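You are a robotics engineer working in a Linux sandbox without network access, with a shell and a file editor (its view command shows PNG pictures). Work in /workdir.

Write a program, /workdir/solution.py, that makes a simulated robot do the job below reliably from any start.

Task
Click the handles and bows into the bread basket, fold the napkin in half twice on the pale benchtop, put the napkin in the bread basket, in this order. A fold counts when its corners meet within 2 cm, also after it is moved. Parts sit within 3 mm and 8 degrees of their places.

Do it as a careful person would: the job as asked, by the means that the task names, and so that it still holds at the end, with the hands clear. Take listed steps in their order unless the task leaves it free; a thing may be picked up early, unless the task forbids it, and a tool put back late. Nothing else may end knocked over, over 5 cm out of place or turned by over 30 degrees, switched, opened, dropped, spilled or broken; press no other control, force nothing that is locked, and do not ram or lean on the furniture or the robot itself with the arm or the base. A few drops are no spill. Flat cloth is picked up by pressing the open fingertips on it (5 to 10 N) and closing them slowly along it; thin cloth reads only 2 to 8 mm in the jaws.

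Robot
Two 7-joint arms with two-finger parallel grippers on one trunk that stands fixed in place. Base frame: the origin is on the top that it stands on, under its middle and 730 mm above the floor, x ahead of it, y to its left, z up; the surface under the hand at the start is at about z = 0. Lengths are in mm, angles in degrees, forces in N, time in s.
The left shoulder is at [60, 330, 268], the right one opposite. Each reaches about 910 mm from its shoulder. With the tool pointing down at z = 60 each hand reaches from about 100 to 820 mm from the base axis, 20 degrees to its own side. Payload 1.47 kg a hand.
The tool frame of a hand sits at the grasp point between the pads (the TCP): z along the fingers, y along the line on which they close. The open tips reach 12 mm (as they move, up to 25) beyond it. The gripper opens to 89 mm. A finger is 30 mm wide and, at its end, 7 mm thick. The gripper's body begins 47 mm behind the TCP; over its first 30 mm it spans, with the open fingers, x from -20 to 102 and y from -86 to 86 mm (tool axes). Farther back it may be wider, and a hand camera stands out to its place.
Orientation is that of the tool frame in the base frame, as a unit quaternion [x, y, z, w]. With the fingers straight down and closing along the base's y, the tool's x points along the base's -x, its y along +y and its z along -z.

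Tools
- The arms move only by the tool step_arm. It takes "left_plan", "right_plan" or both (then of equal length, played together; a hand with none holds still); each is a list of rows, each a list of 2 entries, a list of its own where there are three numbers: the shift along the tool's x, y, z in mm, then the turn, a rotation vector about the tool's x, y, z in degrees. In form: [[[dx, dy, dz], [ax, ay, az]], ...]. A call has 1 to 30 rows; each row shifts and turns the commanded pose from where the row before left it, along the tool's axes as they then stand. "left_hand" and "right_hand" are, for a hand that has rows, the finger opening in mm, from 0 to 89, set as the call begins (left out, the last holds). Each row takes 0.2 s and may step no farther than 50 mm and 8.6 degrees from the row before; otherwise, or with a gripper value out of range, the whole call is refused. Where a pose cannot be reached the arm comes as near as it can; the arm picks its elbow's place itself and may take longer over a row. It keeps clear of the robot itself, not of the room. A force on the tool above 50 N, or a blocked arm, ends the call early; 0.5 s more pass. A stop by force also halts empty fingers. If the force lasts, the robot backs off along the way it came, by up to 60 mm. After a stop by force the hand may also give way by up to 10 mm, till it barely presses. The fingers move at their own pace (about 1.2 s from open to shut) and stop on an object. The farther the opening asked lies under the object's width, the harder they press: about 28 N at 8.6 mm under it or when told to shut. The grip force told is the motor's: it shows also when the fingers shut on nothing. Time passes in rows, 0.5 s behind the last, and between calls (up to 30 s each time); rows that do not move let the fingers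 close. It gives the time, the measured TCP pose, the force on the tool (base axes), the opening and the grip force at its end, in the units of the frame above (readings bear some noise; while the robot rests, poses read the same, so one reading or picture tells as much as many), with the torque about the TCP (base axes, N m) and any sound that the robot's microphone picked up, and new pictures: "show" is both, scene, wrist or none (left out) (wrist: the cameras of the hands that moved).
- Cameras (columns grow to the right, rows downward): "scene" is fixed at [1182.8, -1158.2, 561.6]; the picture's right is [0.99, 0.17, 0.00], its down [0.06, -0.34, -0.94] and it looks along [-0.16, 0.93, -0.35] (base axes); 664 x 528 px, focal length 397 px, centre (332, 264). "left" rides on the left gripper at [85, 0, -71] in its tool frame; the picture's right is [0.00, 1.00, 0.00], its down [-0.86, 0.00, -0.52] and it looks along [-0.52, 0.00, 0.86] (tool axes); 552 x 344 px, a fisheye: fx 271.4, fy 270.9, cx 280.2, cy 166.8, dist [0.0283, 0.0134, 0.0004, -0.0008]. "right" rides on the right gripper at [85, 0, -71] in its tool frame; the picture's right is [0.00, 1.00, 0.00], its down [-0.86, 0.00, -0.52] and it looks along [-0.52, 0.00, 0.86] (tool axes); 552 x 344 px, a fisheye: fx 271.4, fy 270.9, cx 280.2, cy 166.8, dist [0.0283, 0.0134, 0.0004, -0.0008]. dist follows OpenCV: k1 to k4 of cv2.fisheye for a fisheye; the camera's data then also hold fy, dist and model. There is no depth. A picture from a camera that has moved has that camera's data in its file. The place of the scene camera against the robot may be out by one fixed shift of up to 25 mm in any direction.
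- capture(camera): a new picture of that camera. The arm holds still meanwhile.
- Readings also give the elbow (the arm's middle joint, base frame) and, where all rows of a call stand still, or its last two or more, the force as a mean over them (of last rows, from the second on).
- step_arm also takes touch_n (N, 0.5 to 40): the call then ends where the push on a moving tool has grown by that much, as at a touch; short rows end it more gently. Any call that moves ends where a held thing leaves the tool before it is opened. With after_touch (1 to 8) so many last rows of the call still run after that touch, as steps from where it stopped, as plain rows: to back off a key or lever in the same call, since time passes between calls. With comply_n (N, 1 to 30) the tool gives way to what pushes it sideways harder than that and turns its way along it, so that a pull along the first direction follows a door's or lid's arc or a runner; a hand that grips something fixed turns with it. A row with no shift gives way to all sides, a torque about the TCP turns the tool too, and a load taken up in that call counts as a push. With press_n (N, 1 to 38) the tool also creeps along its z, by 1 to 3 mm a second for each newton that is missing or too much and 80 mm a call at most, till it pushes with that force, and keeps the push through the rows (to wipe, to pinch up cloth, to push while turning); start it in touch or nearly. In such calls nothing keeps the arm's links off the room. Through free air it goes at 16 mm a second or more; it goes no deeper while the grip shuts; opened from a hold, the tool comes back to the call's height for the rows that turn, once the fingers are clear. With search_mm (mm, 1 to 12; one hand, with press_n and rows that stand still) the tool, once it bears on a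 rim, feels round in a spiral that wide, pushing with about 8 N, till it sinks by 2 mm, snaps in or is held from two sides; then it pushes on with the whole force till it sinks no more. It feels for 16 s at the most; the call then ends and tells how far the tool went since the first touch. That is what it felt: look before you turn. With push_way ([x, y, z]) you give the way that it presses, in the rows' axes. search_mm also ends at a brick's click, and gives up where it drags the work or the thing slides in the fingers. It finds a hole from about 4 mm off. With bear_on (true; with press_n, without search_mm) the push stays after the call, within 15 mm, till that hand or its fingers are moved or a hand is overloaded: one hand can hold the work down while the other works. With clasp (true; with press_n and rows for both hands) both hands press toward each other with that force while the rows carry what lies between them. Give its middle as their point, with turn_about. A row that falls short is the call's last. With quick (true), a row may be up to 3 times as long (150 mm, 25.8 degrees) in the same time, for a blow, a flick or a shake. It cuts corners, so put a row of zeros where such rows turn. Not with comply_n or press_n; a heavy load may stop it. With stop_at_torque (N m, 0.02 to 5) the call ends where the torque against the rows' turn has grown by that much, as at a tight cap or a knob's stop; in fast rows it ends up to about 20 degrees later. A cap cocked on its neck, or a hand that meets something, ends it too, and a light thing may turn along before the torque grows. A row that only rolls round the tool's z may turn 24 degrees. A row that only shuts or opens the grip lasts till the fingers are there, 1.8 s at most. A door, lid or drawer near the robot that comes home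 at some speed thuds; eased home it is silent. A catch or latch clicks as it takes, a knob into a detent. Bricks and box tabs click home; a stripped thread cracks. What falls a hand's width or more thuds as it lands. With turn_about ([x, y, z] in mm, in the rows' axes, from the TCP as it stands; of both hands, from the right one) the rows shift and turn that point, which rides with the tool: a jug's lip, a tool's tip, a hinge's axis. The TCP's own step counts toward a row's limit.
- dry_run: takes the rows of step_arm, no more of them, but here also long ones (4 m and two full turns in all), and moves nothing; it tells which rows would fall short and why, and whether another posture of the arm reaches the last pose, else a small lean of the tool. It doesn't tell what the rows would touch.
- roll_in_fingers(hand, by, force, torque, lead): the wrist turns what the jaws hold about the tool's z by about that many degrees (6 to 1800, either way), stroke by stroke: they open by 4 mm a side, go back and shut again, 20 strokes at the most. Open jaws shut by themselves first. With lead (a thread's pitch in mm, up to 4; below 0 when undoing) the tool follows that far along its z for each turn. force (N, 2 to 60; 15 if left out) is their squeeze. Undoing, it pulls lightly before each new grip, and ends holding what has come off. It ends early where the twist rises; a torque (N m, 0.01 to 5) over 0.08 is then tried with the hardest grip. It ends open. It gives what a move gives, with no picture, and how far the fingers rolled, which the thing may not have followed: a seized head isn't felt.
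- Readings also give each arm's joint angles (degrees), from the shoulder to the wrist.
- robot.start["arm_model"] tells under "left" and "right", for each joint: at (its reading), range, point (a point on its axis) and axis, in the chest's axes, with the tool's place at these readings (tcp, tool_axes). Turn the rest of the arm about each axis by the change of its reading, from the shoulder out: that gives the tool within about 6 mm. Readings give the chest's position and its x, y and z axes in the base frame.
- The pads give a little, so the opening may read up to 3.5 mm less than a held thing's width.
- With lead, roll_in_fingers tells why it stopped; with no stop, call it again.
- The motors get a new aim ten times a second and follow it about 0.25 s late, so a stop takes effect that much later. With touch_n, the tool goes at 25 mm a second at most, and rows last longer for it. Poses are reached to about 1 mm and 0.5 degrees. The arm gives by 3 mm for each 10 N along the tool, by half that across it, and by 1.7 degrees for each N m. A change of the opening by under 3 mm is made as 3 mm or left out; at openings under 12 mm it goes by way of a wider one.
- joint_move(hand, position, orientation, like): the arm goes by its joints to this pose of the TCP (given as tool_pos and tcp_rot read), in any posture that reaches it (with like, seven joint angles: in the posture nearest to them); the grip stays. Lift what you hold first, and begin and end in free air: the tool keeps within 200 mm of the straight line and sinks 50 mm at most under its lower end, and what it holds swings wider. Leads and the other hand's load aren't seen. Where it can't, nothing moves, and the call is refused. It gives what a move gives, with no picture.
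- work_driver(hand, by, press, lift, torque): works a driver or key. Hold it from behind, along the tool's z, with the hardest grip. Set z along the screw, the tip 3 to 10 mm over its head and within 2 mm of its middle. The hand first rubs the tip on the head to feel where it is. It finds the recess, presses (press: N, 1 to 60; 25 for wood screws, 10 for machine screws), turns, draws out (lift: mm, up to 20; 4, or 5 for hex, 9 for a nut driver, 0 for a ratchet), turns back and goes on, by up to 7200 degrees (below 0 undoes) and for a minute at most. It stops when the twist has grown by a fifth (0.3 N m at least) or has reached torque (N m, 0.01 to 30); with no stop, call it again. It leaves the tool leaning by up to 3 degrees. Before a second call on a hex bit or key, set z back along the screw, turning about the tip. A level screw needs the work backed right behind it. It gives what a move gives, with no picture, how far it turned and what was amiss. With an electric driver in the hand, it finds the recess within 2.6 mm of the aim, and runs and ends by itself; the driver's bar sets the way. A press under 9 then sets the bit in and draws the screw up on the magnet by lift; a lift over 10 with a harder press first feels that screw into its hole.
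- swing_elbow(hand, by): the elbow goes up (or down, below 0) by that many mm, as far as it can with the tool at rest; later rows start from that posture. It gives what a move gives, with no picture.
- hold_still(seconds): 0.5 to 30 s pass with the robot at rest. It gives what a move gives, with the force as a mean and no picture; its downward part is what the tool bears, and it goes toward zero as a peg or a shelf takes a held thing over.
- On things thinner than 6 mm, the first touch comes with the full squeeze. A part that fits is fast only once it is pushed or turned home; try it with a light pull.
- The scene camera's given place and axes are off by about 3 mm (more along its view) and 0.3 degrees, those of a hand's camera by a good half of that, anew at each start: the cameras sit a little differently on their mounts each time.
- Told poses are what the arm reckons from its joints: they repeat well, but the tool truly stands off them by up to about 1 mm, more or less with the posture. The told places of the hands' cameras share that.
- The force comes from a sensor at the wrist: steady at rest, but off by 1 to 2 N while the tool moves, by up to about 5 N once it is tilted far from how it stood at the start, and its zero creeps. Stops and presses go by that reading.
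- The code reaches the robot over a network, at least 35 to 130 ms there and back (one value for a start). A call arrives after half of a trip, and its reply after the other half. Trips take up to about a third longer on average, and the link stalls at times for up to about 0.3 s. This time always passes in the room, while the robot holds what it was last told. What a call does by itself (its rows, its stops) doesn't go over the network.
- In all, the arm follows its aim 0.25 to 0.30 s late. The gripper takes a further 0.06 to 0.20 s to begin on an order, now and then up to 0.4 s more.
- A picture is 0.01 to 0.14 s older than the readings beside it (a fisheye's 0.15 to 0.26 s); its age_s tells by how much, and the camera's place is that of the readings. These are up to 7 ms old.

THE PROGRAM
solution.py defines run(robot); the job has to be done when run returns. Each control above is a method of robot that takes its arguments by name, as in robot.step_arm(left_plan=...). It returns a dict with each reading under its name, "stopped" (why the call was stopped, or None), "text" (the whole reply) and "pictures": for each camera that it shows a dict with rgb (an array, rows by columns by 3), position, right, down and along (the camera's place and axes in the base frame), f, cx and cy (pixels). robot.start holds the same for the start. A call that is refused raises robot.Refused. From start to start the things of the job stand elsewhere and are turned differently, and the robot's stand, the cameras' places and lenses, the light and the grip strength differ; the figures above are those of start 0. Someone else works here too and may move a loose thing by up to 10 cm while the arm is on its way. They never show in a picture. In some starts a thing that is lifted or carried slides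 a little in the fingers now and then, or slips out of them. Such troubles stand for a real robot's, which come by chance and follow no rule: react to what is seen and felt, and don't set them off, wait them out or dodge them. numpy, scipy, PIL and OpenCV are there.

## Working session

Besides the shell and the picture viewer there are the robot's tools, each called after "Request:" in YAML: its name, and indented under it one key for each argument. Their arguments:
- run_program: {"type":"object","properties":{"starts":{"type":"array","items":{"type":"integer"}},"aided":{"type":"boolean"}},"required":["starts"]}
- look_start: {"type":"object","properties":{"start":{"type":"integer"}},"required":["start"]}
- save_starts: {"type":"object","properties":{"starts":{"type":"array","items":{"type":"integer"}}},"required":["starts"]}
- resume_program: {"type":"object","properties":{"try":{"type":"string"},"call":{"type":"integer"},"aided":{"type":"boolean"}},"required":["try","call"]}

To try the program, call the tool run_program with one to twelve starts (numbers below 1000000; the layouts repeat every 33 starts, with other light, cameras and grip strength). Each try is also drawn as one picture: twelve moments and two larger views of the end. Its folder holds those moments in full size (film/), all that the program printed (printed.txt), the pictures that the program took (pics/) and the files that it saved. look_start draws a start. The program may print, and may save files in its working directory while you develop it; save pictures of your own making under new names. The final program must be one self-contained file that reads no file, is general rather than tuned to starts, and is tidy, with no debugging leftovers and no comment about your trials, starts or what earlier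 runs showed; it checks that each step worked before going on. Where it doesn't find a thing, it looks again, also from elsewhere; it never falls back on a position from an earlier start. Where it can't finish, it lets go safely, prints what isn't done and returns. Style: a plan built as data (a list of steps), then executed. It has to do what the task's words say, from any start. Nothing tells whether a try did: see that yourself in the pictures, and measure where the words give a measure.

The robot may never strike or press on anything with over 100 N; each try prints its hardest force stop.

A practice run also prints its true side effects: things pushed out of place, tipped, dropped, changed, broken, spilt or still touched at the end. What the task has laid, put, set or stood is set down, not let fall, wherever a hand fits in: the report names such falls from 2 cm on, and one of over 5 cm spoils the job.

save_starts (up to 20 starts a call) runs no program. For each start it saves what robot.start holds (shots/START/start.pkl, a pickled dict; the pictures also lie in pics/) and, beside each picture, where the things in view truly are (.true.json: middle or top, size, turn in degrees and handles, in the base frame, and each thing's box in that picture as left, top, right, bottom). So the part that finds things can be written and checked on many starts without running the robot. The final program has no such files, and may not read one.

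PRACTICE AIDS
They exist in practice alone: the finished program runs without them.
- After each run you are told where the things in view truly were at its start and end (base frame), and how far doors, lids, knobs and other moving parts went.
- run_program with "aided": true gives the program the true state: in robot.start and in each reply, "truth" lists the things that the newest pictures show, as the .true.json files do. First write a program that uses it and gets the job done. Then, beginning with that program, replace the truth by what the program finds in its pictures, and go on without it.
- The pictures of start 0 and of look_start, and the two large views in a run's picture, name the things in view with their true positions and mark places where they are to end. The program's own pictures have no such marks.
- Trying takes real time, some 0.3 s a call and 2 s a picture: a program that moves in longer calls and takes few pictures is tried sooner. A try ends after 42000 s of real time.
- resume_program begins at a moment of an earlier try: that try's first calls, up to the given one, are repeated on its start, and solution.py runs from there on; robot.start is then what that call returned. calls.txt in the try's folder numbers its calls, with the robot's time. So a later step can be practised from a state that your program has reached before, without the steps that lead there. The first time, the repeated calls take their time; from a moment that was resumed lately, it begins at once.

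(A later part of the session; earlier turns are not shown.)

View /tmp/m.png

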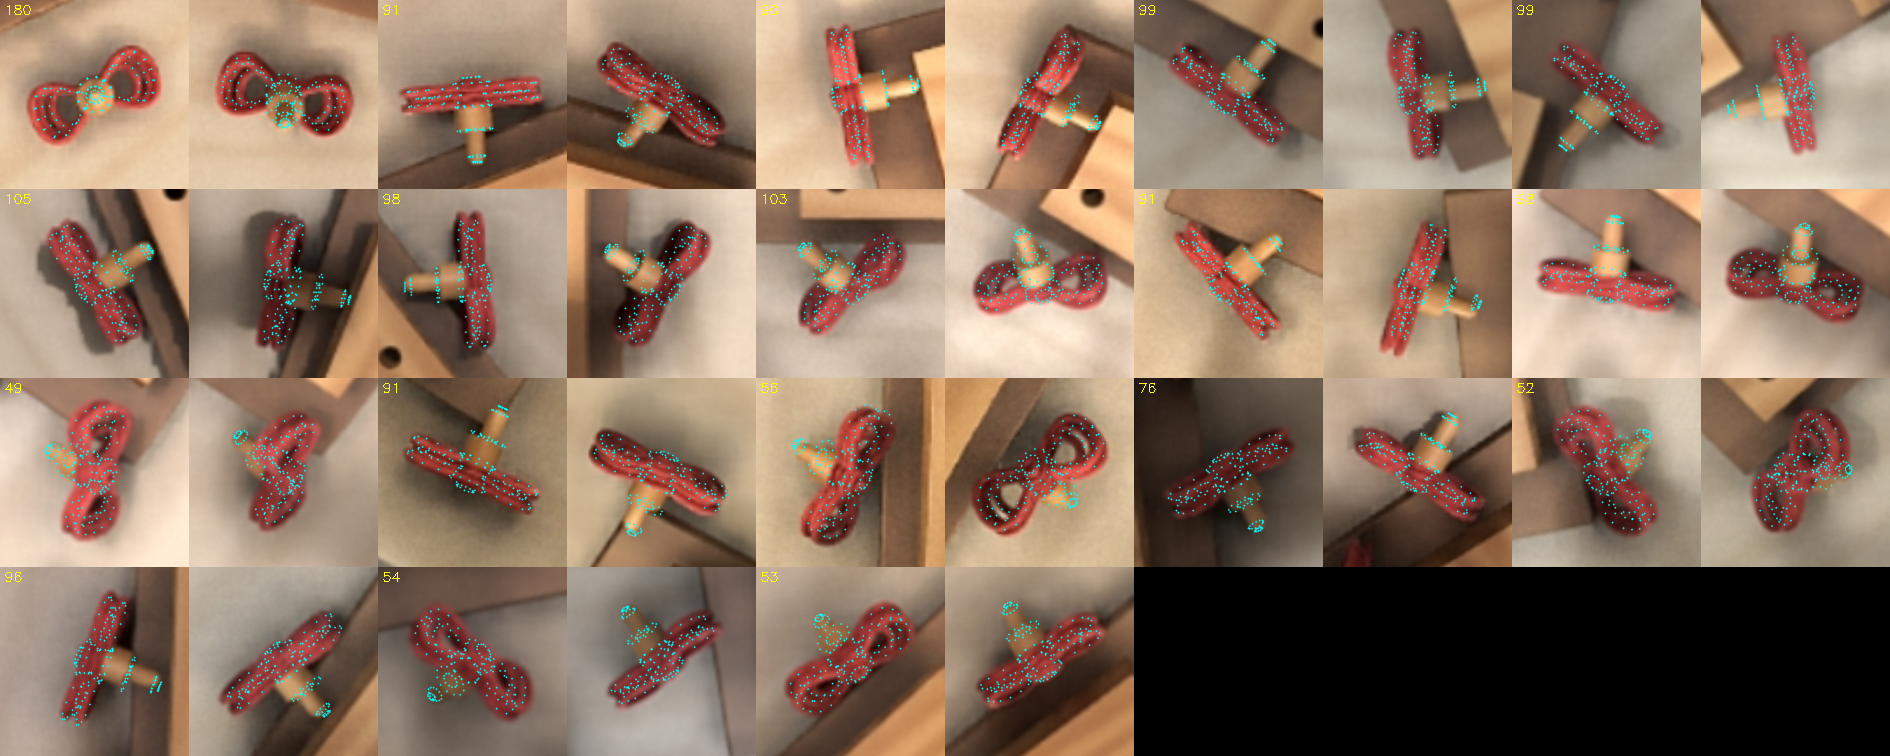

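```bash
cd /workdir; tail -n 25 dev/e5.py; echo -----; tail -n 30 dev/e6.py; tail -n 22 runs/011_start0/printed.txt | cut -c1-330
```

```text
def run(robot):
    b=K2(robot); b.verbose=False
    T=list(robot.start['truth']); log=[]
    def get(n): return [t for t in T if t['name']==n and 'centre' in t]
    def shot(tag,target,dist,elev,yaws=None,hs=('left','right')):
        h,pic=b.view(hs,target,dist,elev,yaws)
        if h is None: return
        log.append(dict(tag=tag,hand=h,pic=pic,truth=b.truth,pose=b.pose(h))); T.extend(b.truth)
    b.park('left'); b.park('right')
    hd=np.array(get('rope handle')[0]['centre'])
    nap=get('napkin')[0]['centre']
    shot('napkin',nap,330,90)
    bows=list({tuple(t['centre']) for t in get('twine bow')})
    bd=get('handle board')[0]['centre'] if get('handle board') else np.mean(bows+[hd],0)
    shot('board',bd,330,90); shot('board',bd,290,70)
    for c in bows:
        shot('bow',c,190,88); shot('bow',c,190,65)
    bk=get('bread basket')[0]['centre'] if get('bread basket') else b.W(310,-185,23)
    shot('basket',bk,350,88)
    pickle.dump(log,open('log.pkl','wb'))
-----
def run(robot):
    b=K2(robot); b.verbose=False
    b.park('left'); b.park('right')
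    c=np.array([t for t in robot.start['truth'] if t['name']=='napkin'][0]['own_corners'])[:,:2]
    ex=(c[0]-c[2])/np.linalg.norm(c[0]-c[2]); ey=np.array([-ex[1],ex[0]])
    ang=lambda d: np.degrees(np.arctan2(d[1],d[0]))
    b3=-0.7*ex+0.7*ey; b0=-0.95*ex+0.3*ey
    p3=c[3]+22*b3; p0=c[0]+22*b0
    y3=b.yaw_for('right',p3,ang(b3)); y0=b.yaw_for('left',p0,ang(b0))
    b.pinch2('right',p3,y3); b.say('right','pinched')
    d=(p3-p0)/np.linalg.norm(p3-p0); d=d+np.array([0.3,-0.9]); d/=np.linalg.norm(d)
    b.go2([{'right':([*p3,90],down(y3))},{'right':([*(p0+d*230),90],down(y3))}])
    c=b.nap('right')[:,:2]; p0=c[0]+22*b0
    b.pinch2('left',p0,y0); b.say('left','pinched')
    yr=b.az('right',b.W(-130,-240,0))+180; yl=b.az('left',b.W(130,-240,0))+180
    def both(v,z,half=130): return {'right':(b.W(-half-10,v,z),down(yr)),'left':(b.W(half-10,v,z),down(yl))}
    b.go2([{'right':(b.pose('right')[0]+[0,0,110],down(y3)),'left':(b.pose('left')[0]+[0,0,160],down(y0))},both(-250,345,120)])
    b.nap()
    b.go2([both(-400,345,128)],still=4); b.nap(); b.say('left'); b.say('right')
    b.go2([both(-395,300),both(-250,170),both(-120,60),both(-95,32)],step=20); b.nap()
    b.go2([both(-95,32)],hand=40,still=3)
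    b.go2([both(-95,130)]); b.nap()
    b.park('left'); b.view(['right'],b.W(-10,-240,0),400,90); b.nap('right')
go [ 494.  -129.8   90. ] r t 12.4 pos [495.0, -130.5, 89.1] F [-0.1, 0.1, 0.1] open 35.9 grip 0.1 M [-0.01, -0.01, 0.0] stop 
go [ 494.  -129.8   40. ] r t 13.8 pos [493.9, -129.6, 40.3] F [0.0, 0.1, 0.1] open 35.9 grip 0.1 M [-0.02, -0.01, -0.01] stop 
go [ 494.  -129.8   15. ] r t 16.4 pos [494.7, -129.6, 25.7] F [-0.3, -0.1, 0.9] open 35.9 grip 0.1 M [0.03, -0.01, 0.01] stop 11 (right hand): the force on the tool changed by as much as was asked; the
 r t 17.7 pos [494.6, -129.3, 25.2] F [-1.1, 0.4, 7.5] open 36.3 grip 1.7 M [0.18, 0.07, 0.01] stop 
 r t 24.3 pos [495.1, -129.1, 25.7] F [-1.4, 0.3, 8.0] open 2.7 grip 6.2 M [0.02, 0.07, 0.0] stop 
go [ 495.1 -129.1   85.7] r t 26.0 pos [493.7, -130.1, 82.3] F [0.1, -0.1, -0.3] open 2.7 grip 5.6 M [0.02, 0.03, 0.0] stop 
   NAPKIN [[508, -131, 69], [432, -145, 1], [192, -148, 1], [344, -216, 2]] open 0.28 top 81.0 sides [102.9 240.  166.5 196.5] {}
go [ 400. -150.  250.] r t 28.4 pos [399.5, -149.1, 249.2] F [-0.2, -0.1, -0.1] open 2.7 grip 5.0 M [0.01, -0.03, 0.0] stop 
   NAPKIN [[414, -150, 237], [446, -155, 1], [190, -151, 1], [350, -165, 1]] open 0.23 top 240.0 sides [238.2 256.  160.6 245. ] {}
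go [ 400. -150.  420.] r t 30.7 pos [400.3, -150.2, 420.3] F [-0.1, 0.0, -0.5] open 2.7 grip 5.1 M [-0.01, -0.01, 0.0] stop 
   NAPKIN [[414, -151, 407], [410, -225, 167], [361, -66, 15], [392, -213, 163]] open 0.13 top 410.0 sides [251.2 225.4 210.9 252.7] {}
jm [400.  106.5 336.2] l t 36.6 pos [400.3, 106.5, 336.0] F [0.1, 0.1, 0.1] open 88.8 grip 0.0 M [0.01, 0.0, -0.01] stop 
   NAPKIN [[414, -151, 407], [405, -214, 159], [355, -77, 13], [387, -208, 160]] open 0.15 top 410.0 sides [256.  206.4 199.5 254.9] {}
go [ 400.2 -150.3  420. ] r t 38.5 pos [400.7, -150.1, 420.0] F [-0.5, -0.2, -0.3] open 2.7 grip 5.7 M [0.02, -0.06, 0.0] stop 
     ["right hand out of reach, approached as far as the arm can: row 6 (row 6: the arm would meet the robot's body; short by 0.0 mm and 8.0 degrees)"]
   NAPKIN [[412, -158, 407], [343, -147, 143], [404, -104, 7], [384, -165, 156]] open 0.11 top 410.0 sides [273.1 155.1 162.2 252.7] {}
go [ 400.7 -150.1  420. ] r t 39.3 pos [400.2, -150.0, 420.0] F [-0.2, 0.0, -0.2] open 2.7 grip 5.9 M [0.0, -0.04, 0.0] stop 
     ["right hand out of reach, approached as far as the arm can: row 1 (row 1: the arm would meet the robot's body; short by 0.0 mm and 8.0 degrees)"]
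   NAPKIN [[411, -158, 407], [346, -147, 142], [404, -95, 7], [385, -166, 156]] open 0.12 top 410.0 sides [273.1 155.9 166.1 252.5] {}
go [ 400.2 -150.   420. ] r t 40.2 pos [400.3, -150.0, 420.0] F [-0.2, -0.1, -0.2] open 2.7 grip 5.6 M [0.01, -0.03, 0.0] stop 
     ["right hand out of reach, approached as far as the arm can: row 1 (row 1: the arm would meet the robot's body; short by 0.0 mm and 8.0 degrees)"]
   NAPKIN [[411, -158, 407], [346, -151, 143], [398, -95, 7], [387, -167, 156]] open 0.11 top 410.0 sides [272.  156.  165.8 252.3] {}
```

```bash
cd /workdir; grep -l "search_mm" dev/*.py *.py 2>/dev/null; for f in $(grep -l "search_mm" dev/*.py); do echo "== $f"; grep -n -B4 -A8 "search_mm" $f | cut -c1-220 | head -40; done; grep -h -i -E "snap|felt|search|touch" runs/00[4-9]*/printed.txt | cut -c1-400 | head -20
```

```text
dev/e2.py
dev/e3.py
== dev/e2.py
8-    b.go(h,[697,-359,200]); b.cap(h); b.tr('handle',h)
9-    b.go(h,[270.1,19.9,200],down(45))
10-    b.go(h,[270.1,19.9,122],down(45)); b.cap(h); b.tr('handle',h)
11-    b.go(h,[270.1,19.9,95],step=1,touch_n=4)
12:    b.step(h,[Z,Z],press_n=30,search_mm=5)
13-    b.cap(h); b.tr('handle',h)
14-    b.by(h,[0,0,6],step=1,touch_n=4)
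15-    b.grip(h,36)
16-    b.by(h,[0,0,80]); b.cap(h); b.tr('handle',h)
17-    # bow lying upside down
18-    b.go(h,[540,-291,150],down(35))
19-    b.go(h,[540,-291,50],down(35),hand=62); b.cap(h)
20-    b.go(h,[540,-291,25],step=5); b.grip(h,30); b.cap(h)
== dev/e3.py
9-    for p,yaw in [([270,19],-135),([104,185],-135),([104,185],45)]:
10-        b.by(h,[0,0,60]); b.verbose=False
11-        b.jm(h,p+[190],down(yaw)); b.go(h,p+[122],down(yaw)); b.go(h,p+[122],down(yaw)); b.verbose=True; b.tr('handle',h,p)
12-        b.go(h,p+[95],step=1,touch_n=4)
13:        b.step(h,[Z,Z],press_n=30,search_mm=4)
14-        if tests(p): return
     ['the right tool went since the first touch: [-1.6, -3.0, -9.9]']
     ['the right tool went since the first touch: [-1.6, -3.0, -9.9]']
```

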